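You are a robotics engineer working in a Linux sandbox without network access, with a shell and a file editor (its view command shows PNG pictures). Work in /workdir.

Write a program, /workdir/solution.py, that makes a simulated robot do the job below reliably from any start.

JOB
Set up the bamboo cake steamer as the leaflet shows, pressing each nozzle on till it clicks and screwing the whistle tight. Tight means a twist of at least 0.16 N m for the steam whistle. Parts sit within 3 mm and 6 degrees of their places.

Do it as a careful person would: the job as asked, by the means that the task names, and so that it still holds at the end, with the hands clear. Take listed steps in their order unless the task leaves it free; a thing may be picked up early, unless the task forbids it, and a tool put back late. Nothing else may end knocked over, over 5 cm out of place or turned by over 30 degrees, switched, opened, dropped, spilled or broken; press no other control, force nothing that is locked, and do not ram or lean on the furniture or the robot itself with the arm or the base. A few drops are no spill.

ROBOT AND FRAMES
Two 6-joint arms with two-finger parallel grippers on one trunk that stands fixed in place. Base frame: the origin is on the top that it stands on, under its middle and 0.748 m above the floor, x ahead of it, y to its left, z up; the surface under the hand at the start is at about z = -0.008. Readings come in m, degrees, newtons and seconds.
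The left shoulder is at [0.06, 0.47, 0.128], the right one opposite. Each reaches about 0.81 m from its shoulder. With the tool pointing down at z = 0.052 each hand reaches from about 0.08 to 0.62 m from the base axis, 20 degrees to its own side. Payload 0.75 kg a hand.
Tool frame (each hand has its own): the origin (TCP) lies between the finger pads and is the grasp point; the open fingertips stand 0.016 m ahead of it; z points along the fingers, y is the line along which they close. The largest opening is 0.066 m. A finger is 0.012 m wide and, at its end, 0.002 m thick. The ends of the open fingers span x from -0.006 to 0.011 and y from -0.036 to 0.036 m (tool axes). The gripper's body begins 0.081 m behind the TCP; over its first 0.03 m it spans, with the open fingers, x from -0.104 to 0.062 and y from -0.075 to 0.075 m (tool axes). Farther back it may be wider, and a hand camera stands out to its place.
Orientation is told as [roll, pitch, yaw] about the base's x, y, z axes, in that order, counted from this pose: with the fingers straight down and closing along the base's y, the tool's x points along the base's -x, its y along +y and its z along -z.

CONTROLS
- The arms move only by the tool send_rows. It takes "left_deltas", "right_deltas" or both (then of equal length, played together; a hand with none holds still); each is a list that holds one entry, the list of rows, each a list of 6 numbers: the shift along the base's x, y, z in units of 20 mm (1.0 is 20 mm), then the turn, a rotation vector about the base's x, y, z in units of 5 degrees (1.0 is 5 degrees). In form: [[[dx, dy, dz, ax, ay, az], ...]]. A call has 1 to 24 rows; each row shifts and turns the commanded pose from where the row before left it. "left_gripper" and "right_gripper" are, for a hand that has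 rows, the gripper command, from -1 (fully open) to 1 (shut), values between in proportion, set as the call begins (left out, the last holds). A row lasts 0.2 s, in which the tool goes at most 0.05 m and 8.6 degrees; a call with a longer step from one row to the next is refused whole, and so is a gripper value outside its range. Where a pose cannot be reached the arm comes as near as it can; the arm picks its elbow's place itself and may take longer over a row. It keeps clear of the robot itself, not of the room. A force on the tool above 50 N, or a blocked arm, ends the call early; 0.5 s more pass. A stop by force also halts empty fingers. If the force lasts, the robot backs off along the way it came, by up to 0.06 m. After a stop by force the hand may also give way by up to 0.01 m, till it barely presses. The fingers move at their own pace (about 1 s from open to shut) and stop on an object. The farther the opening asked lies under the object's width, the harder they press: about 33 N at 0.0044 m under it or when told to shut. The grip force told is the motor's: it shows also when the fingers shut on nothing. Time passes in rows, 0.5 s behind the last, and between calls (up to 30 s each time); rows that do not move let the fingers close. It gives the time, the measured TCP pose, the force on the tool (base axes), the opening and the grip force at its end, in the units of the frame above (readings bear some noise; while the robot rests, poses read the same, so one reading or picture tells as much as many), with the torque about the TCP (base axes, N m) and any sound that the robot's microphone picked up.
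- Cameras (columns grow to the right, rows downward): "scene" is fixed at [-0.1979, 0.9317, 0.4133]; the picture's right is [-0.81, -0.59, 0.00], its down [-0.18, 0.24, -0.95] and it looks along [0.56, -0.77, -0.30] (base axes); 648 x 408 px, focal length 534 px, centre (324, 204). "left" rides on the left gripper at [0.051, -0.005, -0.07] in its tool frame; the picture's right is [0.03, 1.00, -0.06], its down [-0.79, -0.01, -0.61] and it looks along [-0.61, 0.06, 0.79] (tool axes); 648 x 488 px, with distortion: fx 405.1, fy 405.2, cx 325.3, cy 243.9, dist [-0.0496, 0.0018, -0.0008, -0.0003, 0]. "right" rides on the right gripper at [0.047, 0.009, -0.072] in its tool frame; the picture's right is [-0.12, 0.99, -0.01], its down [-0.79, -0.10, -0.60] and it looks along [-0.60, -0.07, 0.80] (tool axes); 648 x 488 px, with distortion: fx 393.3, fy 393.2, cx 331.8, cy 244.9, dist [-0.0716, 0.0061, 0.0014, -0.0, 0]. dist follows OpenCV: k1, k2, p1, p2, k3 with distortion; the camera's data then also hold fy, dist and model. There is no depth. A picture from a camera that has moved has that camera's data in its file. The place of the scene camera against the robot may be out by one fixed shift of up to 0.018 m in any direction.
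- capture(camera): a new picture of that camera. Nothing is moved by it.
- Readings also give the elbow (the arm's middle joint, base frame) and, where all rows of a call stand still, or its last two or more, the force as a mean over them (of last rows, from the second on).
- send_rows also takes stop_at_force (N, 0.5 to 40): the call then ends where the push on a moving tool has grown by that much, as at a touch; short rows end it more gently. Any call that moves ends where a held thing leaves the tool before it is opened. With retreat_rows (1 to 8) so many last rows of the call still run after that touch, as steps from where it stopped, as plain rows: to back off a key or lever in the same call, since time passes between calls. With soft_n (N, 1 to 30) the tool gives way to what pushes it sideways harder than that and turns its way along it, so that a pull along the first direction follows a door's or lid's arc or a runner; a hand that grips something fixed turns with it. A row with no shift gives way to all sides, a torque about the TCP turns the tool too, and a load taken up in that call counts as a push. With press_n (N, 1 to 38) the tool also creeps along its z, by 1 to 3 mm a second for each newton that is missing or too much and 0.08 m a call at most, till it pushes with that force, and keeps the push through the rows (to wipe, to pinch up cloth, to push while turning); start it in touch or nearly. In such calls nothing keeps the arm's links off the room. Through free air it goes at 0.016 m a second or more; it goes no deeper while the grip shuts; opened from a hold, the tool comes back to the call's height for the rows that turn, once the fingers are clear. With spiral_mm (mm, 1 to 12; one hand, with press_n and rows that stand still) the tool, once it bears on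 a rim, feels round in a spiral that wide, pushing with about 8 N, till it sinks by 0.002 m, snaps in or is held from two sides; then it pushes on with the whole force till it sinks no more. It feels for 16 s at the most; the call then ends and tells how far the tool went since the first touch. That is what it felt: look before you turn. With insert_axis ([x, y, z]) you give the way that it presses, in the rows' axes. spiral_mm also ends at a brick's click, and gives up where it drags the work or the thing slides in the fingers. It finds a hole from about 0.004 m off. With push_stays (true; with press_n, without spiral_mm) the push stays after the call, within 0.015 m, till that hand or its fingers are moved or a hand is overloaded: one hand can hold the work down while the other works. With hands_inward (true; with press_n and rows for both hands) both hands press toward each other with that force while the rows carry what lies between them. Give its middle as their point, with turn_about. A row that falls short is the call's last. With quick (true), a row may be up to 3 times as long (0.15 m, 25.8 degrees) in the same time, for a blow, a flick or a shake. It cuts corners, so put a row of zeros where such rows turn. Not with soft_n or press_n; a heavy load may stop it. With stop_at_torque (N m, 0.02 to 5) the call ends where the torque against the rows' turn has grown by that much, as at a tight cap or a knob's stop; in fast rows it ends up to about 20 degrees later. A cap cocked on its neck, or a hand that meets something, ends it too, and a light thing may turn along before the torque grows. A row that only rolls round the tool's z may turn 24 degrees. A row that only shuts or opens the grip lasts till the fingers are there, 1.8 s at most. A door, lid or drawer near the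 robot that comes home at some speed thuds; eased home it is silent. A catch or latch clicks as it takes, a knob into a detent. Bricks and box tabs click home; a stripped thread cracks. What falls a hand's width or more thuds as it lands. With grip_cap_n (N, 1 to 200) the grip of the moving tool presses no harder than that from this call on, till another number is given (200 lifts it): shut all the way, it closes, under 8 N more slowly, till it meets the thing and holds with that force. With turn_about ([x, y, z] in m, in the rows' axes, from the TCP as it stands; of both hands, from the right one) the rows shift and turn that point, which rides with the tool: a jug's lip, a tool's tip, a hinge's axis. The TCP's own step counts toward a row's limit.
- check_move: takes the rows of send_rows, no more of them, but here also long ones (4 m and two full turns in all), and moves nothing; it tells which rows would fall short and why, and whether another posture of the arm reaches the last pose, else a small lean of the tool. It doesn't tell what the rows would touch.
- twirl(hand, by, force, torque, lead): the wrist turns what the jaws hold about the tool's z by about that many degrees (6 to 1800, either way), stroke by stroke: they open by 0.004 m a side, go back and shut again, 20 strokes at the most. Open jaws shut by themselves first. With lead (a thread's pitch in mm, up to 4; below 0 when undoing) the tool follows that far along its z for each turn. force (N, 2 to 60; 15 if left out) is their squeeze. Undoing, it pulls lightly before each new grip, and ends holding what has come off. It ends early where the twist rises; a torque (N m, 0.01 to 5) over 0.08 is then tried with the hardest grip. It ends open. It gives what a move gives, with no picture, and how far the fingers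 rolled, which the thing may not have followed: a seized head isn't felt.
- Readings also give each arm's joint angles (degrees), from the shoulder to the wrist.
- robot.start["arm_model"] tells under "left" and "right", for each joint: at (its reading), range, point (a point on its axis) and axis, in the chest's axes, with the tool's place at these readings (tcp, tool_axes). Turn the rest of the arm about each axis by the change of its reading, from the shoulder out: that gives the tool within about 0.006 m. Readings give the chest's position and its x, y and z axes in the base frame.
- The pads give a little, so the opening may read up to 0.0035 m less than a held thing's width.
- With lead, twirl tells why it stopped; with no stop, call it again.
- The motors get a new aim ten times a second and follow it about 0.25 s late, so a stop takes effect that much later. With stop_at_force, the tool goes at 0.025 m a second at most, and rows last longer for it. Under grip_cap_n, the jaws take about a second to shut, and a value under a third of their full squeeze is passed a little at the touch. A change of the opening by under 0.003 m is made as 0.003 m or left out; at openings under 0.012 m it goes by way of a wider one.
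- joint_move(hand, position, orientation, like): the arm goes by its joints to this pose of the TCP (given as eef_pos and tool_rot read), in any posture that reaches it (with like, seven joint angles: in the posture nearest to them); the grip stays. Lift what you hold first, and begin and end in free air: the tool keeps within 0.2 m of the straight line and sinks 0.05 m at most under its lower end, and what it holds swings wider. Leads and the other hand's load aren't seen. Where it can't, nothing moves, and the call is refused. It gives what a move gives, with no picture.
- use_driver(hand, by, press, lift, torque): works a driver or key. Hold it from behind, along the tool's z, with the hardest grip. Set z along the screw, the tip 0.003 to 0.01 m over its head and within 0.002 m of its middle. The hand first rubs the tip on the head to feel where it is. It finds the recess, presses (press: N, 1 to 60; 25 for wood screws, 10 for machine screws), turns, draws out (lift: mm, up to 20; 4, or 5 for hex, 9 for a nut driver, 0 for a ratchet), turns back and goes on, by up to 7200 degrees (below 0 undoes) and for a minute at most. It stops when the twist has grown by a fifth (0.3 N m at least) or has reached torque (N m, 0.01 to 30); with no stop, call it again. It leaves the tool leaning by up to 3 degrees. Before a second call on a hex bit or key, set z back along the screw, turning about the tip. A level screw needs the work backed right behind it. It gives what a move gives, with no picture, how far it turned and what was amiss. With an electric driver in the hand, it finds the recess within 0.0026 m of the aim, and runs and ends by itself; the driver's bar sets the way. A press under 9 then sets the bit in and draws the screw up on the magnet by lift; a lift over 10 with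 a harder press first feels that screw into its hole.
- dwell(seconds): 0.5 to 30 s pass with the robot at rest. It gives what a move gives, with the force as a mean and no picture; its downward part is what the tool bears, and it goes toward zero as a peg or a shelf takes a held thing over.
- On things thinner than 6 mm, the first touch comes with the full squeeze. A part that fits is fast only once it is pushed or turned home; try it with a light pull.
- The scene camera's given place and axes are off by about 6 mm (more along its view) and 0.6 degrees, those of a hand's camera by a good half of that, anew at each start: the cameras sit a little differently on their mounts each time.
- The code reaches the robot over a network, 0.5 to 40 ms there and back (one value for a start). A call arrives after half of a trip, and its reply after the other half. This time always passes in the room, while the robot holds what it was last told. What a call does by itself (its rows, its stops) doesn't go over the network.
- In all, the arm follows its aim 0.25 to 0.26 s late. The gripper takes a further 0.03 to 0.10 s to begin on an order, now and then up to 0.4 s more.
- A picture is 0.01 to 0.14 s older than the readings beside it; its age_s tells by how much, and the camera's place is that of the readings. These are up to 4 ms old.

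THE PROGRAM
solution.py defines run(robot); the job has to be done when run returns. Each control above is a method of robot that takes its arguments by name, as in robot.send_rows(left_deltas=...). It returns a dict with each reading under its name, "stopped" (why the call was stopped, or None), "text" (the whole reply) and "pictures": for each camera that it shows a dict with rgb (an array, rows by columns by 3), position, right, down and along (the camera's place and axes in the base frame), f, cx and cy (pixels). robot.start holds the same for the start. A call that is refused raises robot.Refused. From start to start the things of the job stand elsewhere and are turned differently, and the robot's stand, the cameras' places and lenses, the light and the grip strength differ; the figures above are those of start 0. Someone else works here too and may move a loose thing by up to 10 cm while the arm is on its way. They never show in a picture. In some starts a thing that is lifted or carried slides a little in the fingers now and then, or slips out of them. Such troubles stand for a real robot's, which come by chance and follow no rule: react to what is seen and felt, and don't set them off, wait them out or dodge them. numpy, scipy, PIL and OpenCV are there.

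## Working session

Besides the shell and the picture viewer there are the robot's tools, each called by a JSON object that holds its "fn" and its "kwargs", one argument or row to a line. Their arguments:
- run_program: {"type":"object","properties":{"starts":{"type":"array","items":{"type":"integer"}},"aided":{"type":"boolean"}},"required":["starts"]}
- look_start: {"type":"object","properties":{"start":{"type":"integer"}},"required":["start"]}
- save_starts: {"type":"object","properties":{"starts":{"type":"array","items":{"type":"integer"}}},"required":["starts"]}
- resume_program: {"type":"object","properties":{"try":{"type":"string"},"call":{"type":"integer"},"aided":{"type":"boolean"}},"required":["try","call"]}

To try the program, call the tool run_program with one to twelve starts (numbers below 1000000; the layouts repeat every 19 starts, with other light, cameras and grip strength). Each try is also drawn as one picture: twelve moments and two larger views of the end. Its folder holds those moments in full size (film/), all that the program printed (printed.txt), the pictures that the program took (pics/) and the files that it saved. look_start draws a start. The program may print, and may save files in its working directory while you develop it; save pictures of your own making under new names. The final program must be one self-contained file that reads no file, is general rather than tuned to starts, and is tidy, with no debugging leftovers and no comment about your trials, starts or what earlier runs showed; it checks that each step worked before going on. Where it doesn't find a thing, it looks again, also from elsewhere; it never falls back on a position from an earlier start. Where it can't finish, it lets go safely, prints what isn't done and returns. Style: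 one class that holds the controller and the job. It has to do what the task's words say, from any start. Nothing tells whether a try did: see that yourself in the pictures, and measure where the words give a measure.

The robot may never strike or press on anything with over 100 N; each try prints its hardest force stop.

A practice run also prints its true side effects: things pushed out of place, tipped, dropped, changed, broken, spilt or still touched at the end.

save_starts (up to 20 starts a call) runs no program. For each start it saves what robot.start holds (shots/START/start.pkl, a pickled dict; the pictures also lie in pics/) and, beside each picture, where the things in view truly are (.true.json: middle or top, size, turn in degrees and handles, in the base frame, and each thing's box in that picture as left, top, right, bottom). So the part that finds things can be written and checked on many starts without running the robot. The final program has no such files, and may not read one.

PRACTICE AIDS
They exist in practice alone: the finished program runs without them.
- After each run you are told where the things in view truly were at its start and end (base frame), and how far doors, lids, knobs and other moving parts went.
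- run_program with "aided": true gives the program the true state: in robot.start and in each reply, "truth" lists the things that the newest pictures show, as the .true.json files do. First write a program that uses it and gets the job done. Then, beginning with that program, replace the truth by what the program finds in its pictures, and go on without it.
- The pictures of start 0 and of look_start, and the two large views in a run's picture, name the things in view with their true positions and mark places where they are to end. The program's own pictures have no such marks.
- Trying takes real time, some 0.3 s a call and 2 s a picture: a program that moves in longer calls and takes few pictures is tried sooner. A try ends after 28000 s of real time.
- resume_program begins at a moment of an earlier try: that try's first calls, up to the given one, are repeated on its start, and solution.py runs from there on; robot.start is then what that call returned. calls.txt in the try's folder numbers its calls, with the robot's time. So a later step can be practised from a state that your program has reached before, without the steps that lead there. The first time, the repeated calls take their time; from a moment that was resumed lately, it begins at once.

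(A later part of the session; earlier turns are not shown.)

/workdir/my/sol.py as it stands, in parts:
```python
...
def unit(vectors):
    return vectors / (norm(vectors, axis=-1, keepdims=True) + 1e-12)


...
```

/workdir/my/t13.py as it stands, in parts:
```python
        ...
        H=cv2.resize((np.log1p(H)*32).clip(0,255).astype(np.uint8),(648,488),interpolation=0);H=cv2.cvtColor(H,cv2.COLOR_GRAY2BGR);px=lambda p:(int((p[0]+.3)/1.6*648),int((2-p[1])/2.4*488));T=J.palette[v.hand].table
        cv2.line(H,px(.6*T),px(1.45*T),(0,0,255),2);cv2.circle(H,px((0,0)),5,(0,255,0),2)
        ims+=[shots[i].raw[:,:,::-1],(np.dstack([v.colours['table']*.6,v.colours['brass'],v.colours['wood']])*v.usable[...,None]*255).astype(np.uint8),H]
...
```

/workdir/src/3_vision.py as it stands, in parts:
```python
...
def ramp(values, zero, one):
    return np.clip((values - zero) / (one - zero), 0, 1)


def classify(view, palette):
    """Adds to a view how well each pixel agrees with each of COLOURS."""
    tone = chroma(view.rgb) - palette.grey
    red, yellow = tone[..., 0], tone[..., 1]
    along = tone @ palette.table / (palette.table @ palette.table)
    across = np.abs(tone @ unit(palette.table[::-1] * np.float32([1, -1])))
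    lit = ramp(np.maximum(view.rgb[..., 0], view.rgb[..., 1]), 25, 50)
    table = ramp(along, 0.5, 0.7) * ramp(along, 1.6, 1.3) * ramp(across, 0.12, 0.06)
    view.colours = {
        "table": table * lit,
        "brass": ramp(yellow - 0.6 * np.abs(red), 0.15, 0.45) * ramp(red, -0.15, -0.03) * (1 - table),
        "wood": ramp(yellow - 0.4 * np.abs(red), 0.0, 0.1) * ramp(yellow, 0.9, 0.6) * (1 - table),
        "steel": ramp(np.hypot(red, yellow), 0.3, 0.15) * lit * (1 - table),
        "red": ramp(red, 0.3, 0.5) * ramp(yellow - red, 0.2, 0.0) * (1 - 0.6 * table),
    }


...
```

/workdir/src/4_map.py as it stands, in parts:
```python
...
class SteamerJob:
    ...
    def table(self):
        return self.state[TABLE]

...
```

View /workdir/my/z.png

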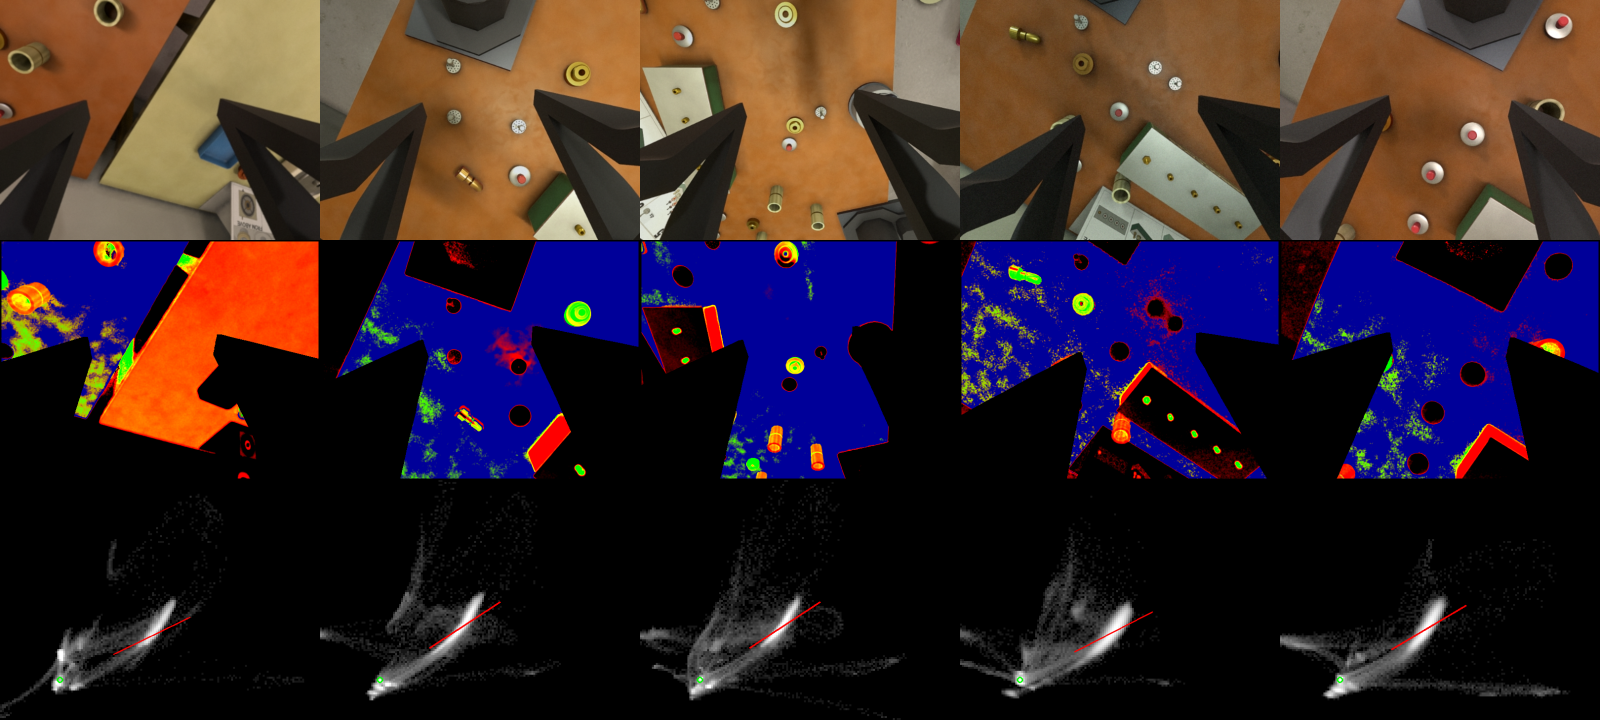

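```bash
cd /workdir; cat src/5_motion.py src/6_plan.py
```

```text
    # ------------------------------------------------------------------ keeping clear

    def free_space(self, points, skip=None):
        """Distance from points to all that stands on or by the table but skip, a part or a station's stack."""
        if points.size > 1e5:
            return np.concatenate([self.free_space(half, skip) for half in np.array_split(points, 2)])
        gaps = [from_rod(points, a, b) - radius for a, b, radius in zip(MAST, MAST[1:], (0.04, 0.03, 0.03))]
        gaps += [outside(abs(points - [0.01, 0.47 * side, 0]) - [0.16, 0.105, 0.02]) for side in (1, -1)]
        cylinders = [(MAST[0], 0.056, 0.035)] + [(SHOULDER[hand] * [1, 1, 0], 0.085, 0.17) for hand in HANDS]
        if self.room:
            room, width = self.room, self.room.leaflet_width
            local = carry(inv(room.leaflet), points)
            face = unit(np.array([-LEAFLET_RIDGE[1], 0, LEAFLET_RIDGE[0]]))
            gaps.append(room.high[0] - points @ room.axes[:, 0])
            gaps.append(np.maximum.reduce([local @ face, abs(local[..., 1]) - width / 2,
                                           local[..., 2] - LEAFLET_RIDGE[1] * width]) - 5 * MM)
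        if self.boiler:
            half = BOILER * [1, 1, 0.5] * self.scale
            gaps.append(outside(abs(carry(inv(self.pose_of(self.boiler)), points) + half * UP) - half))
            cylinders += [(self.seat(kind, station)[:3, 3], RADIUS[kind] * self.scale, HEIGHT[kind] * self.scale / 2)
                          for station, stack in enumerate(self.stacks) if stack is not skip for kind in stack]
        for part in self.parts():
            if part is not skip:
                pose, radius, half = self.pose_of(part), RADIUS[part.kind], HEIGHT[part.kind] / 2
                gaps.append(from_cylinder(carry(inv(pose), points), radius * self.scale, half * self.scale))
        return np.minimum.reduce(gaps + [from_cylinder(points - middle, *size) for middle, *size in cylinders])

    def clearance(self, hand, joints, opening, skip=None, load=None):
        """For many sets of joint angles, the least gap that the arm and its load leave.

        The fingertips, whose place is known best, may come nearer to things than the rest.
        """
        finger = FINGER_BALLS + [0, opening / 2, 0, 0]
        balls = np.vstack([finger, finger * [1, -1, 1, 1], BODY_BALLS])
        balls[:, 3] += 0.06 * (FINGERTIP - balls[:, 2]) - 5 * MM
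        if load:
            skin = carry(load.grasp, skin_of(load.kind)[::7] * self.scale)
            balls = np.vstack([balls, np.insert(skin, 3, 5 * MM, 1)])
        tools = self.tool(hand, joints)
        wrists = tools[:, :3, 3] - WRIST_TO_TCP * tools[:, :3, 2]
        forearm = np.linspace(elbow_of(hand, joints), wrists, 5, endpoint=False, axis=1)
        points = np.concatenate([carry(tools, balls[:, :3]), forearm], 1)
        radii = np.r_[balls[:, 3], [0.045] * 5]
        over_table = (points[..., 2] - self.table) * np.where(radii < 4 * MM, 4, 1)
        return np.min(np.minimum(self.free_space(points, skip), over_table) - radii, 1)

    def route(self, hand, goal):
        """Joint angles to pass through on a short way to the goal that keeps well clear of things."""
        start, opening, load = self.joints(hand), self.opening(hand), self.held[hand]
        opening = opening if load else FULL_OPENING
        nodes = [start, goal]
        for joints in (start, goal, (start + goal) / 2):
            pose = self.tool(hand, joints)
            inward = unit((SHOULDER[hand] - pose[:3, 3]) * [1, 1, 0])
            for rise, back in ((0.04, 0), (0.04, 0.04), (0.1, 0.02), (0.1, 0.1), (0.03, 0.15), (0.2, 0.1)):
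                nodes.append(self.joints_for(hand, shifted(pose, rise * UP + back * inward)))
            nodes.append(np.array([joints[0], -20 * DEG, 100 * DEG, 0, 105 * DEG, joints[5]]))
        nodes = np.array(nodes[:2] + [node for node in nodes[2:] if joint_room(node) > 0])
        ends = self.clearance(hand, nodes[:2], opening, load=load)
        lengths = norm((nodes[:, None] - nodes) * JOINT_WEIGHT, axis=-1) + 0.05
        checked = set()
        while True:
            came_from = dijkstra(lengths, indices=1, return_predecessors=True)[1]
            way = [0]
            while way[-1] != 1:
                way.append(came_from[way[-1]])
            fresh = [leg for leg in zip(way, way[1:]) if leg not in checked]
            if not fresh:
                break
            for a, b in fresh:
                steps = np.linspace(nodes[a], nodes[b], int(norm((nodes[a] - nodes[b]) * JOINT_WEIGHT) / 0.012) + 2)
                away = norm((steps[:, None] - nodes[:2]) * JOINT_WEIGHT, axis=-1)
                wanted = np.minimum(np.min(ends - 2 * MM + 0.15 * away, 1), 0.03)
                gaps = self.clearance(hand, steps, opening, load=load)
                lengths[a, b] += 50 * np.max(wanted - gaps, initial=0) + 100 * np.any(gaps < np.minimum(wanted, 4 * MM))
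                lengths[b, a] = lengths[a, b]
                checked |= {(a, b), (b, a)}
        if lengths[way[:-1], way[1:]].max() > 100:
            raise Setback("there is no clear way for the %s arm" % hand)
        return nodes[way[1:]]

    # ------------------------------------------------------------------ moving

    def command(self, control, **arguments):
        try:
            self.reading = getattr(self.robot, control)(**arguments)
        except self.robot.Refused as refusal:
            raise Setback("the robot refused a move: %s" % refusal)
        if self.reading.get("heard"):
            self.sounds.append(str(self.reading["heard"]))

    def paced(self, hand, start, end):
        """The joint angles of each row from start to end: the nearer the hand is to things, the slower it goes."""
        shares = np.linspace(0, 1, 41)
        poses = forward(hand, start + np.outer(shares, end - start))
        shifts, turns = norm(twist_between(poses[:-1], poses[1:]).reshape(-1, 2, 3), axis=-1).T
        tips = poses[1:, :3, 3] - 0.03 * UP * bool(self.held[hand])
        strides = np.interp(np.minimum(self.free_space(tips), tips[:, 2] - 0.07), [0.04, 0.13], [0.012, 0.045])
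        times = np.r_[0, np.cumsum(np.maximum(shifts / strides, turns / (8 * DEG)) + 1e-9)]
        ticks = np.linspace(0, times[-1], int(times[-1]) + 2)[1:]
        return start + np.outer(np.interp(ticks, times, shares), end - start)

    def send(self, hand, aims, opening=None, rest=0):
        """Leads the command through these joint angles."""
        path, options = [self.aim[hand]], {}
        for aim in aims:
            path.extend(self.paced(hand, path[-1], aim))
        poses = forward(hand, np.array(path + path[-1:] * rest))
        rows = twist_between(poses[:-1], poses[1:]) / np.repeat([20 * MM, 5 * DEG], 3)
        if opening is not None:
            options[hand + "_gripper"] = float(np.clip(1 - 2 * opening / FULL_OPENING, -1, 1))
        for first in range(0, len(rows), 24):
            self.command("send_rows", **{hand + "_deltas": [rows[first:first + 24].round(6).tolist()]}, **options)
            stopped, fell_short = self.reading["stopped"], "out of reach" in self.reading["text"]
            if stopped or fell_short:
                break
        self.aim[hand] = path[-1]
        trail = norm(poses[-1, :3, 3] - self.read_pose(hand)[:3, 3])
        if stopped or fell_short or trail > 0.06 + 1.5 * MM * norm(self.reading[hand + "_contact_force"]):
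            self.regain_aims()
            stopped = stopped or len(aims) and "it didn't get there"
        self.check_load(hand)
        if stopped:
            raise Setback("the %s arm was stopped: %s" % (hand, stopped))

    def check_load(self, hand):
        """Notices fingers that have closed further, on a narrower place of the part or on nothing."""
        load = self.held[hand]
        if load and self.opening(hand) < load.width - 4.5 * MM:
            self.command("dwell", seconds=1.0)
            load.width = self.opening(hand) + MM
            if load.width < 3.5 * MM:
                self.held[hand], self.dropped = None, True
                self.miss(self.tool(hand)[:3, 3])
                raise Setback("the %s slipped out of the fingers" % load.kind)

    def regain_aims(self):
        """At first and after a stop the commanded poses aren't known: sets them anew."""
        for hand in HANDS:
            joints = self.joints(hand)
            self.aim[hand] = joints + friction(hand, joints)[0]
            pose = forward(hand, self.aim[hand])
            angles = Rotation.from_matrix(pose[:3, :3] @ FINGERS_DOWN).as_euler("xyz", degrees=True)
            try:
                self.command("joint_move", hand=hand, position=pose[:3, 3].tolist(), orientation=angles.tolist(),
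                             like=list(self.reading[hand + "_joint angles"]))
            except Setback:
                self.aim[hand] = joints

    def move(self, hand, goals, **options):
        """Goes through these joint readings, with the command leading by what gravity and friction take.

        Where a joint turns back, its command first crosses the friction's band, so that all joints set off together.
        """
        joints, aims = self.joints(hand), [self.aim[hand]]
        lead = self.aim[hand] - joints - friction(hand, joints)[0]
        for goal in goals:
            (sag, band), step = friction(hand, goal), goal - joints
            going_on = (step * lead > 0) & (abs(step) < 3 * DEG)
            change = (np.sign(step) * band - lead) * ramp(abs(step), 0, 0.3 * DEG) * np.where(going_on, 0.3, 1)
            if abs(change).max() > DEG:
                aims.append(aims[-1] + 0.8 * change)
            joints, lead = goal, lead + change
            aims.append(goal + sag + lead)
        self.send(hand, aims[1:], **options)

    def travel(self, hand, pose, **options):
        """Goes to a pose through free air."""
        self.move(hand, self.route(hand, self.joints_for(hand, pose)), rest=1, **options)

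    def glide(self, hand, *poses, **options):
        """Goes through poses nearby, slowly and in straight lines, as far as the joints allow."""
        path = [self.tool(hand)]
        for pose in poses:
            twist = twist_between(path[-1], pose)
            shares = np.linspace(0, 1, int(max(norm(twist[:3]) / 0.02, norm(twist[3:]) / (7 * DEG))) + 2)[1:]
            path.extend(nudged(path[-1], shares[:, None] * twist))
        goals = self.joints_for(hand, np.array(path[1:]))
        self.move(hand, np.clip(goals, JOINT_LOW - 8 * DEG, JOINT_HIGH + 3 * DEG), **options)

    def off(self, hand, pose):
        """How far the pads are from where this tool pose has them."""
        return (carry(self.tool(hand), PAD) - carry(pose, PAD))[0]

    def settle(self, hand, pose, tolerance):
        """Glides to a pose, and corrects if the pads miss it in height, or sideways by more than so much."""
        too_low = 0
        for _ in range(4):
            self.glide(hand, shifted(pose, -too_low * UP))
            off = self.off(hand, pose)
            if norm(off[:2]) < tolerance and (abs(off[2]) < 2 * MM or self.push(hand) > TOUCH):
                break
            too_low = np.clip(-off[2], 0, MM)

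    def push(self, hand):
        return self.reading[hand + "_contact_force"][2]

    def strain(self, hand, force, shift):
        """The change of the joints' command that adds this force at the pads and moves them by this shift."""
        lever = levers(hand, self.joints(hand))
        give = lever / STIFFNESS
        return (force + shift @ inv(give @ lever.T)) @ give

    def bear(self, hand, force, shift=np.zeros(3)):
        """Sets the downward push of a hand that is in touch."""
        self.send(hand, [self.aim[hand] + self.strain(hand, (self.push(hand) - force) * UP, shift)], rest=2)

    def relax(self, hand):
        """Takes the push off a hand that is in touch, without pulling."""
        joints = self.joints(hand)
        sag, band = friction(hand, joints)
        self.send(hand, [joints + sag + np.clip(self.aim[hand] - joints - sag, -0.8 * band, 0.8 * band)], rest=1)

    def feel_round(self, hand, size):
        """Slides what the hand presses on a rim in a widening spiral, so that it sinks in."""
        shares = np.linspace(0.3, 1, 23)
        spiral = revolved((size * shares, 0), 27 * shares)
        self.send(hand, [*self.aim[hand] + self.strain(hand, 3 * spiral, 2 * MM * spiral), self.aim[hand]])

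    def set_grip(self, hand, opening):
        self.send(hand, [], opening=opening, rest=1)

    def withdraw(self, hand, opening):
        """Lets go and draws the hand back."""
        self.held[hand] = None
        self.set_grip(hand, opening)
        self.glide(hand, *self.tool(hand) @ STAND_OFF, rest=1)

    # ------------------------------------------------------------------ planning

    def grasps(self, kind, most_play=np.inf):
        """The ways to hold a part: each grip at each pitch, with the part's pose in the tool frame."""
        grasps = []
        for number, (level, radius, play, most_pitch) in enumerate(GRIPS[kind]):
            width, middle = 2 * radius * MM * self.scale, (HEIGHT[kind] / 2 - level * MM) * self.scale
            opening = min(width + 2 * min(play * MM, most_play), FULL_OPENING)
            for pitch in np.arange(-most_pitch, most_pitch + 1, 5) * DEG:
                grasps.append(Record(kind=kind, grasp=frame(PAD, about(Y, pitch) @ FINGERS_DOWN) @ frame(middle * UP),
                                     width=width, opening=opening, for_fitting=number == 0))
        return grasps

    def reach(self, hand, place, grasps, skip=None, easy_tilt=40):
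        """For each grasp the cost and the tool pose of the best way to hold a part at this place."""
        rolls = frame(axes=about(Z, np.arange(0, 360, 15 if skip is None else 5) * DEG))
        if grasps[0].kind == "tube" and abs(place[2, 2]) < 0.5:
            rolls = np.concatenate([rolls, frame(axes=about(X, np.pi)) @ rolls])
        tools = place @ rolls @ inv(np.array([grasp.grasp for grasp in grasps]))[:, None]
        costs = np.full(tools.shape[:2], np.inf)
        tilts = np.arccos(np.clip(-tools[..., 2, 2], -1, 1)) / DEG
        possible = (tilts < 65) & (abs(tools[..., 2, 1]) < (0.15 if skip is None else 0.6))
        possible[possible] = joint_room(self.joints_for(hand, tools[possible])) > 0
        if possible.any():
            poses = tools[possible]
            joints = self.joints_for(hand, np.array([poses, *poses @ STAND_OFF[:, None], shifted(poses, LIFT * UP)]))
            opening = max(grasp.opening for grasp in grasps)
            gap = self.clearance(hand, joints.reshape(-1, 6), opening, skip).reshape(4, -1).min(0)
            room = joint_room(joints).min(0)
            cost = ((tilts[possible] / easy_tilt) ** 2 + 2 * ramp(gap, 18 * MM, 5 * MM) ** 2
                    + ramp(room, 20 * DEG, 0) ** 2 + 0.3 * joints[0, :, 3] ** 2 + 0.05 * joints[0, :, 5] ** 2)
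            sight = np.linspace(place[:3, 3], (poses @ STAND_OFF[1] @ self.mount[hand])[:, :3, 3], 12)[3:]
            cost += 3 * abs(poses[:, 2, 1]) + 8 * ramp(gap, 5 * MM, 0)
            cost += 3 * ramp(self.free_space(sight, skip).min(0), 12 * MM, -8 * MM) ** 2
            cost += self.random.uniform(0, 0.15 * self.setbacks, len(cost))
            costs[possible] = np.where((gap > 0) & (room > 0), cost, np.inf)
        return costs.min(1), tools[np.arange(len(grasps)), costs.argmin(1)]

    def resting_places(self, kind, leans):
        """Poses, each with its lean, for a part at roomy spots of the table, chiefly where both arms reach."""
        cells = CELLS[::3, ::3][self.bare[::3, ::3]]
        cells = cells[(self.from_edge(cells) > 0.08) & (cells[:, 0] > 0.05)]
        room = self.free_space(np.insert(cells, 2, self.table + 0.015, 1))
        distance = np.max([norm(cells - SHOULDER[hand][:2], axis=1) for hand in HANDS], 0)
        merit = np.where(room > 0.04, np.minimum(room, 0.11) - 0.3 * np.maximum(distance, 0.55), -np.inf)
        spots = []
        while len(spots) < 14 and merit.max() > -np.inf:
            spots.append(cells[merit.argmax()])
            merit[norm(cells - spots[-1], axis=1) < 0.06 + 0.005 * len(spots)] = -np.inf
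        return [(frame([*spot, self.table + resting_height(kind, lean * DEG) * self.scale],
                       about(Z, turn * DEG) @ about(Y, lean * DEG)), lean * DEG)
                for spot, lean in product(spots, leans) for turn in range(0, 360, 45 if lean % 180 else 360)]

    def plan(self, part, station):
        """The first leg of the cheapest way from a part's place to its station, if need be by the table."""
        def stop(place, lean, **how):
            costs, tools = zip(*[self.reach(hand, place, grasps, **how) for hand in HANDS])
            return Record(place=place, lean=lean, costs=np.array(costs), tools=np.array(tools))

        kind = part.kind
        for most_play in (np.inf, 3.5 * MM):        # in a tight corner the fingers open less
            grasps = self.grasps(kind, most_play)
            stops = [stop(self.pose_of(part), part.lean, skip=part)]
            if stops[0].costs.min() < 5:
                break
        goal = shifted(self.seat(kind, station), ENTRY[kind] * self.scale * UP)
        stops.append(stop(goal, 0.0, skip=self.stacks[station], easy_tilt=EASY_TILT[kind]))
        stops[1].costs[:, [not grasp.for_fitting for grasp in grasps]] = np.inf
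        stops[1].costs += 4 * ramp(-stops[1].tools[..., 2, 2], 0.75, 0.65)      # so flat, the camera misses the boiler
        if np.min(stops[0].costs + stops[1].costs) > LEG_COST:
            places = self.resting_places(kind, WAYS_DOWN[kind] if part.lean > 45 * DEG else (0,))
            stops += [stop(place, lean) for place, lean in places]
        costs = np.array([stop.costs.ravel() for stop in stops])
        places = np.array([stop.place[:3, 3] for stop in stops])
        legs = np.min(costs[:, None] + costs, -1) + LEG_COST + 0.5 * norm(places[:, None] - places, axis=-1)
        after = dijkstra(legs, indices=1, return_predecessors=True)[1][0]
        if after < 0:
            part.credit = SURE      # so that it is looked at again
            self.loosen(part, 0.01)
            self.find_room()
            raise Setback("no arm can take the %s where it lies" % kind)
        arm, number = np.unravel_index(np.argmin(costs[0] + costs[after]), stops[0].costs.shape)
        return Record(hand=HANDS[arm], hold=grasps[number], pick=stops[0].tools[arm, number],
                      by_way_of=stops[after] if after > 1 else None)
```

```bash
cd /workdir; cat src/7_job.py
```

```text
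    def vantage(self, target, distance, hands=HANDS):
        """A hand and a pose from which its camera looks steeply down on the target, ahead of the fingers."""
        axes = pointing(np.arange(0, 360, 30)[:, None] * DEG, np.arange(-30, 50, 15) * DEG).reshape(-1, 3, 3)
        ray = about(Y, -24 * DEG) @ UP
        choices = []
        for hand in hands:
            poses = frame(target, axes) @ frame(-self.mount[hand][:3, 3] - distance * ray)
            joints = self.joints_for(hand, poses)
            fine = (joint_room(joints) > 2 * DEG) & (self.clearance(hand, joints, FULL_OPENING) > 0.02)
            sight = target - (axes @ ray)[:, None] * np.linspace(0.05, distance, 12)[:, None]
            costs = (axes @ ray)[:, 2] + np.any(self.free_space(sight) < 0, 1) + self.random.uniform(0, 0.15, len(axes))
            costs += 0.2 * norm((joints - self.joints(hand)) * JOINT_WEIGHT, axis=1)
            choices += [(cost, hand, pose) for cost, pose in zip(costs[fine], poses[fine])]
        return cheapest(choices)[1:] if choices else (None, None)

    # ------------------------------------------------------------------ searching

    def look(self, hand, rests=USUAL_RESTS, further=lambda view: []):
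        """Takes a picture and notes all that it shows; further may find more parts in it."""
        view = self.prepare(self.take_picture(hand))
        drift = np.arange(ARM_STATE[hand].start, ARM_STATE[hand].start + 6)
        self.spread[drift, drift] += (0.04 * DEG) ** 2
        view.load_seen = self.held[hand] and self.note_load(view, self.held[hand])
        view.boiler_seen = self.note_boiler(view)
        rests = {kind: rests[kind] for kind in rests if self.lacking(kind)}
        view.parts = self.note_surroundings(view, rests, further(view))
        self.note_table(view)
        return view

    def look_for(self, hand, part):
        """Looks at a part from where the hand is; returns it as it is now, unless it has moved or turned much."""
        pose = self.pose_of(part)
        self.loosen(part, 4 * MM)
        for seen in self.look(hand, further=lambda view: self.spot_again(view, part)).parts:
            if seen.kind == part.kind and alike(part.kind, self.pose_of(seen), pose, 0.02, 20 * DEG):
                return seen
        self.forget(part)
        self.miss(pose[:3, 3])
        raise Setback("the %s isn't where it was" % part.kind)

    def look_at(self, target, distance, **how):
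        """Looks at a place with whichever hand sees it best; gives nothing if neither can."""
        hand, pose = self.vantage(target, distance)
        if hand is None:
            return None
        self.park(HANDS[hand == "left"])
        self.travel(hand, pose, opening=None if self.held[hand] else FULL_OPENING)
        return self.look(hand, **how)

    def find_boiler_again(self):
        """Looks for the boiler round the place where it stood."""
        old = self.pose_of(self.boiler)
        ends = [old[:3, 3] + along * old[:3, 0] for along in (0.08, -0.08)]
        views = [view for view in (self.look_at(end, 0.28) for end in ends) if view]
        steps = np.arange(-0.132, 0.133, 4 * MM)
        shifts = np.array(list(product(steps, steps, [0])))
        guesses = []
        for view in views:
            view.field = edge_field(view, 3.5)
        for turned in old @ frame(axes=about(Z, np.arange(-36, 37, 2) * DEG)):
            scores = np.zeros(len(shifts))
            for view in views:
                poses = self.to_view(view, shifted(turned, shifts))
                points, tangents = np.array(boiler_edges(self.stacks, inv(self.to_view(view, turned))[:3, 3]))[:, ::3]
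                scores += np.prod(edge_agreement(view, carry(poses, points), tangents @ poses[0, :3, :3].T), 0)
            guesses.append((-scores.max(), shifted(turned, shifts[scores.argmax()])))
        self.boiler = self.new_thing("boiler", cheapest(guesses)[1], 0.0, BOILER[2])
        if not sum(self.note_boiler(view) for view in views):
            self.boiler = self.new_thing("boiler", old, 0.0, BOILER[2])
            raise Setback("the boiler can't be made out")

    def search(self, kind):
        """Looks over the likeliest places for missing parts; longer, and in all ways, if it has none of this kind."""
        def further(view):
            fits = self.spot_on_boiler(view, kind) if kind in missing and self.dropped and view.boiler_seen else []
            if doubtful:
                fits += self.spot_again(view, doubtful)
            elif count >= 12:
                view = self.without(self.table_only(view), [(part.kind, self.pose_of(part)) for part in self.parts()])
                fits += self.spot_stray(view, kind, self.floor(view, 0, target, 0.12), stands_out=True)
            return fits

        places = np.insert(CELLS, 2, self.table + 0.01, -1)
        on_boiler = np.all(abs(carry(inv(self.pose_of(self.boiler)), places)) < BOILER * self.scale, -1)
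        possible = (self.from_edge(places) > 0) & (self.free_space(places) > 5 * MM) | on_boiler & self.dropped
        places[on_boiler] += BOILER[2] * UP
        for count in range(24):
            missing = {other: RESTS[other] for other in ORDER if len(self.parts(other)) < len(self.lacking(other))}
            doubtful = next((part for part in self.loose if part.kind in missing and part.credit <= SURE), None)
            chances = cv2.GaussianBlur(self.unseen * possible, (0, 0), 0.04 / CELL) * possible
            if not missing or self.parts(kind) and (count >= 6 or chances.max() < 0.5 and not doubtful):
                return
            target = self.pose_of(doubtful)[:3, 3] if doubtful else places.reshape(-1, 3)[chances.argmax()]
            view = self.look_at(target, 0.2 if doubtful else self.random.uniform(0.24, 0.34),
                                rests={**USUAL_RESTS, **missing}, further=further)
            self.unseen[norm(places - target, axis=-1) < 0.08] *= 0.4
            if doubtful and doubtful.credit <= SURE:
                self.forget(doubtful)
            for station in self.lacking(kind) if view and kind == "strainer" and self.dropped else []:
                if self.height_in_place(view, kind, station) is not None:
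                    self.stacks[station].append(kind)
                    raise Setback("a strainer has fallen into its place")
        if not self.parts(kind):
            raise Setback("no %s is to be seen" % kind)

    # ------------------------------------------------------------------ handling

    def note_load(self, view, load):
        """Measures how the part sits in the fingers; tells whether it was seen there."""
        tool = self.tool(view.hand, view.joints)

        def grasp(slip):
            return nudged(frame(PAD), slip) @ frame(-PAD) @ load.grasp

        slips = np.array(list(product(np.arange(-12, 12.1, 1.5) * MM, [0], np.arange(-9, 21.1, 1.5) * MM,
                                      [0], np.arange(-24, 25, 4) * DEG, [0])))
        poses = self.to_view(view, tool @ grasp(slips))
        field, view.field = view.field, edge_field(view, 3.5)
        scores = likeness(view, load.kind, poses[:, :3, 3], poses[:, :3, 2])
        best = np.argmax(scores - 2 * norm(slips[:, :3], axis=1) - 0.2 * abs(slips[:, 4]))
        freedom = freedoms(self.to_view(view, tool), [2 * MM, 0.7 * MM, 2 * MM], [0.7, 3, 0.7])
        kept, slid = (fit_part(view, load.kind, pose, freedom)
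                      for pose in (self.to_view(view, tool @ load.grasp), poses[best]))
        fit = slid if slid.merit > kept.merit + 0.1 else kept
        view.field = field
        hide(view, carry(fit.pose, 1.08 * skin_of(load.kind)))
        if fit.merit < 0.35:
            return False
        equations = condensed(fit, 0.03, 2 * DEG)
        twist, slope = slopes(lambda slip: twist_between(fit.pose, self.to_view(view, tool @ grasp(slip))), np.zeros(6))
        doubt = np.array([MM, 0.5 * MM, MM, 0.5 * DEG, 2 * DEG, 0.5 * DEG])
        if norm(np.cross(twist[:3], unit(fit.pose[:3, 3]))) > 1.5 * MM or norm(twist[3:]) > 6 * DEG:
            doubt[::2] *= 6
        rows = np.vstack([equations[:, :6] @ slope, np.diag(1 / doubt)])
        load.grasp = grasp(np.linalg.lstsq(rows, np.r_[equations @ np.r_[-twist, 1], np.zeros(6)], rcond=None)[0])
        return True

    def park(self, hand):
        pose = self.survey_pose(hand, *PARKED)
        if norm(self.tool(hand)[:3, 3] - pose[:3, 3]) > 0.05:
            self.travel(hand, pose)

    def pick(self, part, leg):
        """Looks at the part from close by, takes it and lifts it."""
        hand, hold, planned = leg.hand, leg.hold, self.pose_of(part)
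        self.park(HANDS[hand == "left"])
        self.travel(hand, leg.pick @ STAND_OFF[1], opening=max(hold.opening, 0.05))
        part = self.look_for(hand, part)
        pose = brought_to(planned, same_way_round(part.kind, self.pose_of(part), planned)) @ inv(planned) @ leg.pick
        if self.clearance(hand, self.joints_for(hand, pose[None]), hold.opening, part)[0] < -2 * MM:
            raise Setback("something stands too close to the %s" % part.kind)
        self.glide(hand, pose @ STAND_OFF[0], opening=hold.opening)
        self.glide(hand, pose @ frame(-7 * MM * UP))
        self.settle(hand, pose, 1.8 * MM)
        self.set_grip(hand, 0)
        if not -4.5 * MM < self.opening(hand) - hold.width < 2 * MM:
            self.withdraw(hand, hold.opening)
            self.look_for(hand, part)
            raise Setback("the fingers missed the %s" % part.kind)
        self.forget(part)
        hold.grasp = shifted(hold.grasp, (inv(self.tool(hand)) @ pose @ hold.grasp - hold.grasp)[:3, 3] * [1, 0, 1])
        self.held[hand] = hold
        self.glide(hand, shifted(self.tool(hand), LIFT * UP))

    def bring(self, hand, place, **how):
        """Carries the held part to over a place and looks at both."""
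        costs, tools = self.reach(hand, place, [self.held[hand]], **how)
        if not np.isfinite(costs[0]):
            raise Setback("the %s can't be put there as it is held" % self.held[hand].kind)
        self.travel(hand, shifted(tools[0], LIFT * UP))
        self.glide(hand, shifted(tools[0], 22 * MM * UP), rest=1)
        return self.look(hand)

    def holding_pose(self, hand, place):
        """The tool pose that has the held part at this place."""
        return brought_to(self.tool(hand) @ self.held[hand].grasp, place) @ inv(self.held[hand].grasp)

    def lower(self, hand, pose, beyond=7 * MM):
        """Lowers the hand till it touches, or to so far beyond a pose; returns its height over that pose."""
        start = goal = height = self.off(hand, pose)[2]
        touch = TOUCH + np.clip(self.push(hand), 0, 1.5)
        while goal > -beyond:
            stride = np.clip(3 * (start - height - 5 * MM), 6 * MM, 15 * MM)
            goal = max(min(goal - 2 * MM, max(height - stride, 0)), -beyond)
            self.glide(hand, shifted(pose, goal * UP))
            height = self.off(hand, pose)[2]
            if self.push(hand) > touch:
                self.bear(hand, 4)
                break
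        return height

    def put_down(self, hand, place, lean):
        """Sets the held part on the table and returns it as a loose part."""
        hold = self.held[hand]
        self.bring(hand, place)
        if self.free_space(place[None, :3, 3])[0] < 0.03:
            raise Setback("something has come to where the %s was to be set down" % hold.kind)
        pose = self.holding_pose(hand, place)
        self.glide(hand, shifted(pose, 7 * MM * UP))
        self.lower(hand, pose)
        self.withdraw(hand, hold.opening)
        lean = min((rest * DEG for rest in RESTS[hold.kind]), key=lambda rest: abs(rest - lean))
        self.loose.append(self.new_thing(hold.kind, place, lean, resting_height(hold.kind, lean)))
        return self.look_for(hand, self.loose[-1])

    def free_hand(self, hand):
        """Sets whatever the hand holds on a free place of the table, upright if it can."""
        hold, here = self.held[hand], self.tool(hand)[:3, 3]
        choices = [(self.reach(hand, place, [hold])[0][0] + 5 * lean + 3 * norm(place[:3, 3] - here), place, lean)
                   for place, lean in self.resting_places(hold.kind, WAYS_DOWN[hold.kind])]
        if not choices:
            raise Setback("there is no room to set the %s down" % hold.kind)
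        self.put_down(hand, *cheapest(choices)[1:])

    # ------------------------------------------------------------------ fitting

    def press(self, hand):
        """Pushes down harder and harder till the part clicks, and then on, to lay it flat; tells whether it did."""
        start, since_click = self.tool(hand), 0
        for force in [*range(15, HARDEST_PUSH, 7), *[HARDEST_PUSH] * 5]:
            since_click += self.clicked()
            if since_click > 3 or since_click > 1 and self.push(hand) > 24:
                break
            try:
                self.bear(hand, min(33 if since_click else force, self.push(hand) + 14),
                          self.off(hand, start) * [-0.5, -0.5, 0])
            except Setback:
                if not self.clicked():
                    raise
                return True
        self.relax(hand)
        return self.clicked()

    def clicked(self):
        return any(word in sound for sound in self.sounds for word in ("snap", "click"))

    def fit(self, hand, station):
        """Puts the held part in its place at a station."""
        hold, kind = self.held[hand], self.held[hand].kind
        for _ in range(3):
            entry = ENTRY[kind] * self.scale
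            view = self.bring(hand, shifted(self.seat(kind, station), entry * UP), skip=self.stacks[station],
                              easy_tilt=EASY_TILT[kind])
            self.sounds = []
            if not view.load_seen:
                raise Setback("the %s can't be made out in the fingers" % kind)
            if not view.boiler_seen:
                self.find_boiler_again()
            elif self.insert(hand, station) and (kind != "nozzle" or self.press(hand)):
                break
            else:
                self.glide(hand, shifted(self.tool(hand), (entry + 5 * MM) * UP))
        else:
            raise Setback("the %s doesn't go home" % kind)
        self.stacks[station].append(kind)
        self.withdraw(hand, hold.width + 5 * MM if kind == "strainer" else hold.opening)
        view = self.look(hand)
        if kind != "nozzle":
            self.inspect(station, view)

    def insert(self, hand, station):
        """Lowers the held part toward its seat; tells whether it found its way in."""
        kind = self.held[hand].kind
        pose, end = self.holding_pose(hand, self.seat(kind, station)), STOP_SHORT.get(kind, 0) * self.scale
        if kind == "strainer":      # the fingers can't open inside the tube
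            rim = self.seat("tube", station)[2, 3] + HEIGHT["tube"] / 2 * self.scale
            end = rim + 2 * MM - carry(pose, PAD)[0, 2]
        depth, pose = ENTRY[kind] * self.scale - end, shifted(pose, end * UP)
        self.glide(hand, shifted(pose, (depth + 9 * MM) * UP))
        self.settle(hand, shifted(pose, (depth + 3 * MM) * UP), MM)
        self.loosen(self.boiler, 0.7 * MM)
        for size in (0, 1, 1.4, 1.8):
            if size:
                self.feel_round(hand, size)
            if norm(self.off(hand, pose)[:2]) > 3 * MM:
                break
            if self.lower(hand, pose, 0 if kind == "strainer" else 7 * MM) < min(depth / 2, 8 * MM):
                return True
        return self.clicked()

    def stroke(self, hand, pose, opening):
        """Tool poses, 5 degrees apart, as far as the hand can turn clockwise round the stud through this pose."""
        axis = self.seat("whistle", STUD)
        arc = axis @ frame(axes=about(Z, np.arange(120, -121, -5) * DEG)) @ inv(axis) @ pose
        joints, middle = self.joints_for(hand, arc), len(arc) // 2
        room, gap = joint_room(joints), self.clearance(hand, joints, opening, self.stacks[STUD])
        barred = np.flatnonzero((room < min(room[middle] / 2, 12 * DEG)) | (gap < 5 * MM))
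        return arc[barred[barred < middle].max(initial=-1) + 1:barred[barred > middle].min(initial=len(arc))]

    def turn_whistle(self, hand, arc, hold):
        """Grips the whistle, turns it along an arc and lets go; returns the twist, if that stopped it."""
        self.settle(hand, arc[0], 1.2 * MM)
        if abs(self.off(hand, arc[0])[2]) > 4 * MM:
            raise Setback("the hand doesn't come to rest at the whistle")
        self.set_grip(hand, 0)
        if abs(self.opening(hand) + MM - hold.width) > 3 * MM:
            raise Setback("the fingers missed the whistle")
        step, twists, stopped = 0, [0], False
        while step < len(arc) - 1 and not stopped:
            step = min(step + (1 if max(twists[-2:]) > 0.1 else 6), len(arc) - 1)
            height = max(self.off(hand, arc[step])[2] - 0.4 * MM * (self.push(hand) < 3), -4 * MM)
            self.glide(hand, shifted(arc[step], height * UP))
            twists.append(-self.read_pose(hand)[:3, 2] @ self.reading[hand + "_torque"])
            stopped = twists[-1] > 1.5 * TIGHT or np.sum(np.array(twists) > TIGHT) >= 4
        self.set_grip(hand, hold.width + 9 * MM)
        if not stopped:
            self.move(hand, self.joints_for(hand, arc[:0:-1][1::3]))
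        return max(twists) if stopped else None

    def tighten(self):
        """Screws down the whistle that sits on the stud, stroke by stroke, till it is tight."""
        grasps = [grasp for grasp in self.grasps("whistle") if grasp.for_fitting]
        place, stack = self.seat("whistle", STUD), self.stacks[STUD]
        choices = [(cost, hand, tool) for hand in HANDS
                   for cost, tool in zip(*self.reach(hand, shifted(place, 2 * MM * UP), grasps, stack, 12))]
        cost, hand, pose = cheapest(choices)
        if not np.isfinite(cost):
            raise Setback("no hand gets at the whistle")
        self.park(HANDS[hand == "left"])
        self.travel(hand, pose @ STAND_OFF[1], opening=0.05)
        if not self.look(hand).boiler_seen:
            self.find_boiler_again()
            raise Setback("the boiler isn't where it was")
        pose = self.seat("whistle", STUD) @ inv(place) @ pose
        arc = self.stroke(hand, pose, grasps[0].opening)
        if len(arc) < 8:
            raise Setback("there is no room to turn the whistle")
        self.glide(hand, pose @ frame(-0.055 * UP), pose @ frame(-7 * MM * UP), opening=grasps[0].opening)
        if self.setbacks:       # it may be cocked on its thread
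            self.turn_whistle(hand, arc[7::-1], grasps[0])
        for turned in range(0, 2500, 5 * len(arc) - 5):
            twist = self.turn_whistle(hand, arc, grasps[0])
            if twist:
                break
        self.withdraw(hand, grasps[0].opening)
        self.loosen(self.boiler, MM)
        height = self.inspect(STUD, self.look(hand))
        if not twist or turned < 500 and height > 2.2 * MM:
            raise Setback("the whistle doesn't screw down")
        print("the whistle is tightened to %.2f N m" % twist)
        self.tight = True

    def height_in_place(self, view, kind, station):
        """How far over its seat the picture shows a part, if it shows it sitting right."""
        highest = 8 * MM if kind == "whistle" else 3.5 * MM
        kind = kind.replace("strainer", "knob")
        seat = self.to_view(view, self.seat(kind, station))
        if kind == "knob" and -unit(seat[:3, 3]) @ view.up > np.cos(4 * DEG):
            return None     # from straight above, the stub in an empty tube looks the same
        fit = fit_part(view, kind, seat, freedoms(seat, [2 * MM] * 3, [3, 3, 0]))
        error = twist_between(self.seat(kind, station), self.from_view(view, fit.pose))
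        straight_on = norm(error[:2]) < 2.8 * MM and norm(error[3:5]) < 5 * DEG
        return error[2] if fit.merit > 0.4 and straight_on and -3.5 * MM < error[2] < highest else None

    def inspect(self, station, view):
        """Makes sure that a station's last part sits right, if need be from other sides; returns how high."""
        kind = self.stacks[station][-1]
        top = self.seat(kind, station)[:3, 3] + HEIGHT[kind] / 2 * UP
        for distance in (0.15, 0.18, 0.21, None):
            height = self.height_in_place(view, kind, station)
            if height is not None:
                return height
            view = distance and self.look_at(top, distance) or view
        self.stacks[station].pop()
        askew = self.note_parts(view, self.spot_on_boiler(view, kind))
        if not askew and self.height_in_place(view, self.stacks[station][-1], station) is None:
            self.stacks[station].append(kind)
            print("the %s covers its seat, but can't be made out well" % kind)
            return np.inf
        self.dropped = True
        self.miss(top)
        raise Setback("the %s doesn't sit right" % kind)

    def supply(self, kind):
        """Fetches a part of this kind and fits it: one that lies on the boiler first, else the outermost."""
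        self.search(kind)
        stations = sorted(self.lacking(kind), key=lambda station: self.seat(kind, station)[1, 3])
        parts = sorted(self.parts(kind)[:len(stations)], key=lambda part: self.pose_of(part)[1, 3])
        end = 0 if self.pose_of(parts[0])[1, 3] < 0 else -1
        part, station = parts[end], stations[end]
        for stray in self.parts(kind):
            if stray.height > BOILER[2]:
                part, place = stray, self.pose_of(stray)
                station = min(stations, key=lambda station: norm((self.seat(kind, station) - place)[:2, 3]))
        for _ in range(6):
            leg = self.plan(part, station)
            self.pick(part, leg)
            if not leg.by_way_of:
                return self.fit(leg.hand, station)
            part = self.put_down(leg.hand, leg.by_way_of.place, leg.by_way_of.lean)
        raise Setback("the %s can't be brought to its place" % kind)

    def advance(self):
        """Does the leaflet's next step; tells when a last look at each station has shown all done."""
        kind = next((kind for kind in ORDER if self.lacking(kind)), None)
        if kind != "whistle" and not self.tight:
            return self.tighten()
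        if kind:
            return self.supply(kind)
        for station in range(STUD):
            view = self.look_at(self.seat("lid", station)[:3, 3], 0.18)
            if view:
                self.inspect(station, view)
        return True

    def recover(self):
        """After a setback: gets the hands into free air and empties them."""
        def gap(hand):
            return self.clearance(hand, self.joints(hand)[None], self.opening(hand), load=self.held[hand])[0]

        for hand in HANDS:
            if not self.held[hand] and gap(hand) < 0.01:
                self.withdraw(hand, self.opening(hand) + 8 * MM)
            for _ in range(6):
                if self.held[hand] and gap(hand) < 0.01:
                    self.glide(hand, shifted(self.tool(hand), 0.015 * UP))
        for hand in HANDS:
            if self.held[hand]:
                self.free_hand(hand)

    def persist(self, step, *arguments):
        """Does a step, trying again after setbacks."""
        for self.setbacks in range(MOST_TRIES):
            try:
                if self.setbacks:
                    self.recover()
                return step(*arguments)
            except Setback as setback:
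                if self.setbacks == MOST_TRIES - 1:
                    raise
                print("trying again:", setback)

    def assemble(self):
        try:
            self.persist(self.survey)
            if not any(self.persist(self.advance) for _ in range(30)):
                raise Setback("parts keep coming off")
            print("the steamer is set up")
        except Setback as setback:
            undone = ["fitting %d x %s" % (len(self.lacking(kind)), kind) for kind in ORDER if self.lacking(kind)]
            print("giving up, as %s. Not done: %s" % (setback, ", ".join(undone + ["tightening"] * (not self.tight))))
        try:
            self.persist(self.stand_back)
        except Setback as setback:
            print("the hands can't be put away, as", setback)
            self.let_go()

    def let_go(self):
        """As a last resort, lowers what a hand still holds on to whatever is under it."""
        for hand, hold in self.held.items():
            if hold:
                with suppress(Setback):
                    self.lower(hand, shifted(self.tool(hand), (self.table + 0.03 - self.tool(hand)[2, 3]) * UP))
                with suppress(Setback):
                    self.withdraw(hand, hold.opening)

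    def stand_back(self):
        self.recover()
        for hand in HANDS:
            self.park(hand)


def run(robot):
    SteamerJob(robot).assemble()
```

```bash
cd /workdir; cp -r src my/src_g; cat my/ed.py; cat > my/e8.py <<'EOF'
import re
p='/workdir/src/3_vision.py';s=open(p).read()
s=s.replace('''def classify(view, palette):''','''def from_sheen(tone, colour):
    """How far chromas are from any that a colour takes on when white light is added to it."""
    to_light = np.float32([[2, 0, 0], [0, 0, -2]])
    terms = np.exp(tone @ to_light) * np.cross(np.exp(colour @ to_light), np.ones(3, np.float32))
    return abs(terms.sum(-1)) / (2 * np.hypot(terms[..., 0], terms[..., 2]))


def classify(view, palette):''')
s=s.replace('''    across = np.abs(tone @ unit(palette.table[::-1] * np.float32([1, -1])))
''','')
s=s.replace('ramp(across, 0.12, 0.06)','ramp(from_sheen(tone, palette.table), 0.11, 0.055)')
open(p,'w').write(s)
EOF
python my/e8.py; python my/mk.py my/m9.py; sed -i "s/cv2.line(H,px(.6\*T),px(1.45\*T),(0,0,255),2)/[cv2.circle(H,px(q),2,(0,0,255),-1) for q in np.float32(list(product(np.arange(0,1.2,.01),np.arange(-.3,1.8,.02)))) if abs(from_sheen(q,T)-.08)<.005 and .6<q@T\/(T@T)<1.45]/" my/t13.py; time python my/t13.py
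```

```text
import glob
def _find(a):
    fs=[f for f in sorted(glob.glob('/workdir/src/*.py')) if a in open(f).read()]
    assert len(fs)==1 and open(fs[0]).read().count(a)==1,('match',a[:70],fs)
    return fs[0],open(fs[0]).read()
def rep(a,b):
    f,s=_find(a);open(f,'w').write(s.replace(a,b))
def fn(name,new,method=False):
    """replace a whole function or method"""
    ind='    ' if method else '';a='\n'+ind+'def '+name+'(';f,s=_find(a);i=s.index(a)+1;L=s[i:].split('\n');k=1
    while k<len(L) and (L[k].strip()=='' or L[k].startswith(ind+'    ')): k+=1
    if new.strip():
        while L[k-1].strip()=='': k-=1
        s=s[:i]+new.strip('\n')+'\n'+'\n'.join(L[k:])
    else: s=s[:i]+'\n'.join(L[k:])
    open(f,'w').write(s)
def me(name,new): fn(name,new,True)
030_start114 left [[0.09, 0.11], [0.1, 0.18], [0.45, 0.43]]
030_start114 right [[0.03, 0.13], [0.02, 0.17], [0.41, 0.54]]
024_start18 left [[-0.03, 0.05], [-0.05, 0.06], [0.48, 0.33]]
024_start18 right [[-0.05, 0.13], [-0.07, 0.12], [0.46, 0.47]]
022_start4 left [[0.03, 0.05], [-0.0, 0.06], [0.39, 0.33]]
022_start4 right [[0.07, 0.13], [0.06, 0.12], [0.43, 0.51]]
real	0m5.791s
user	0m5.749s
sys	0m0.184s
```

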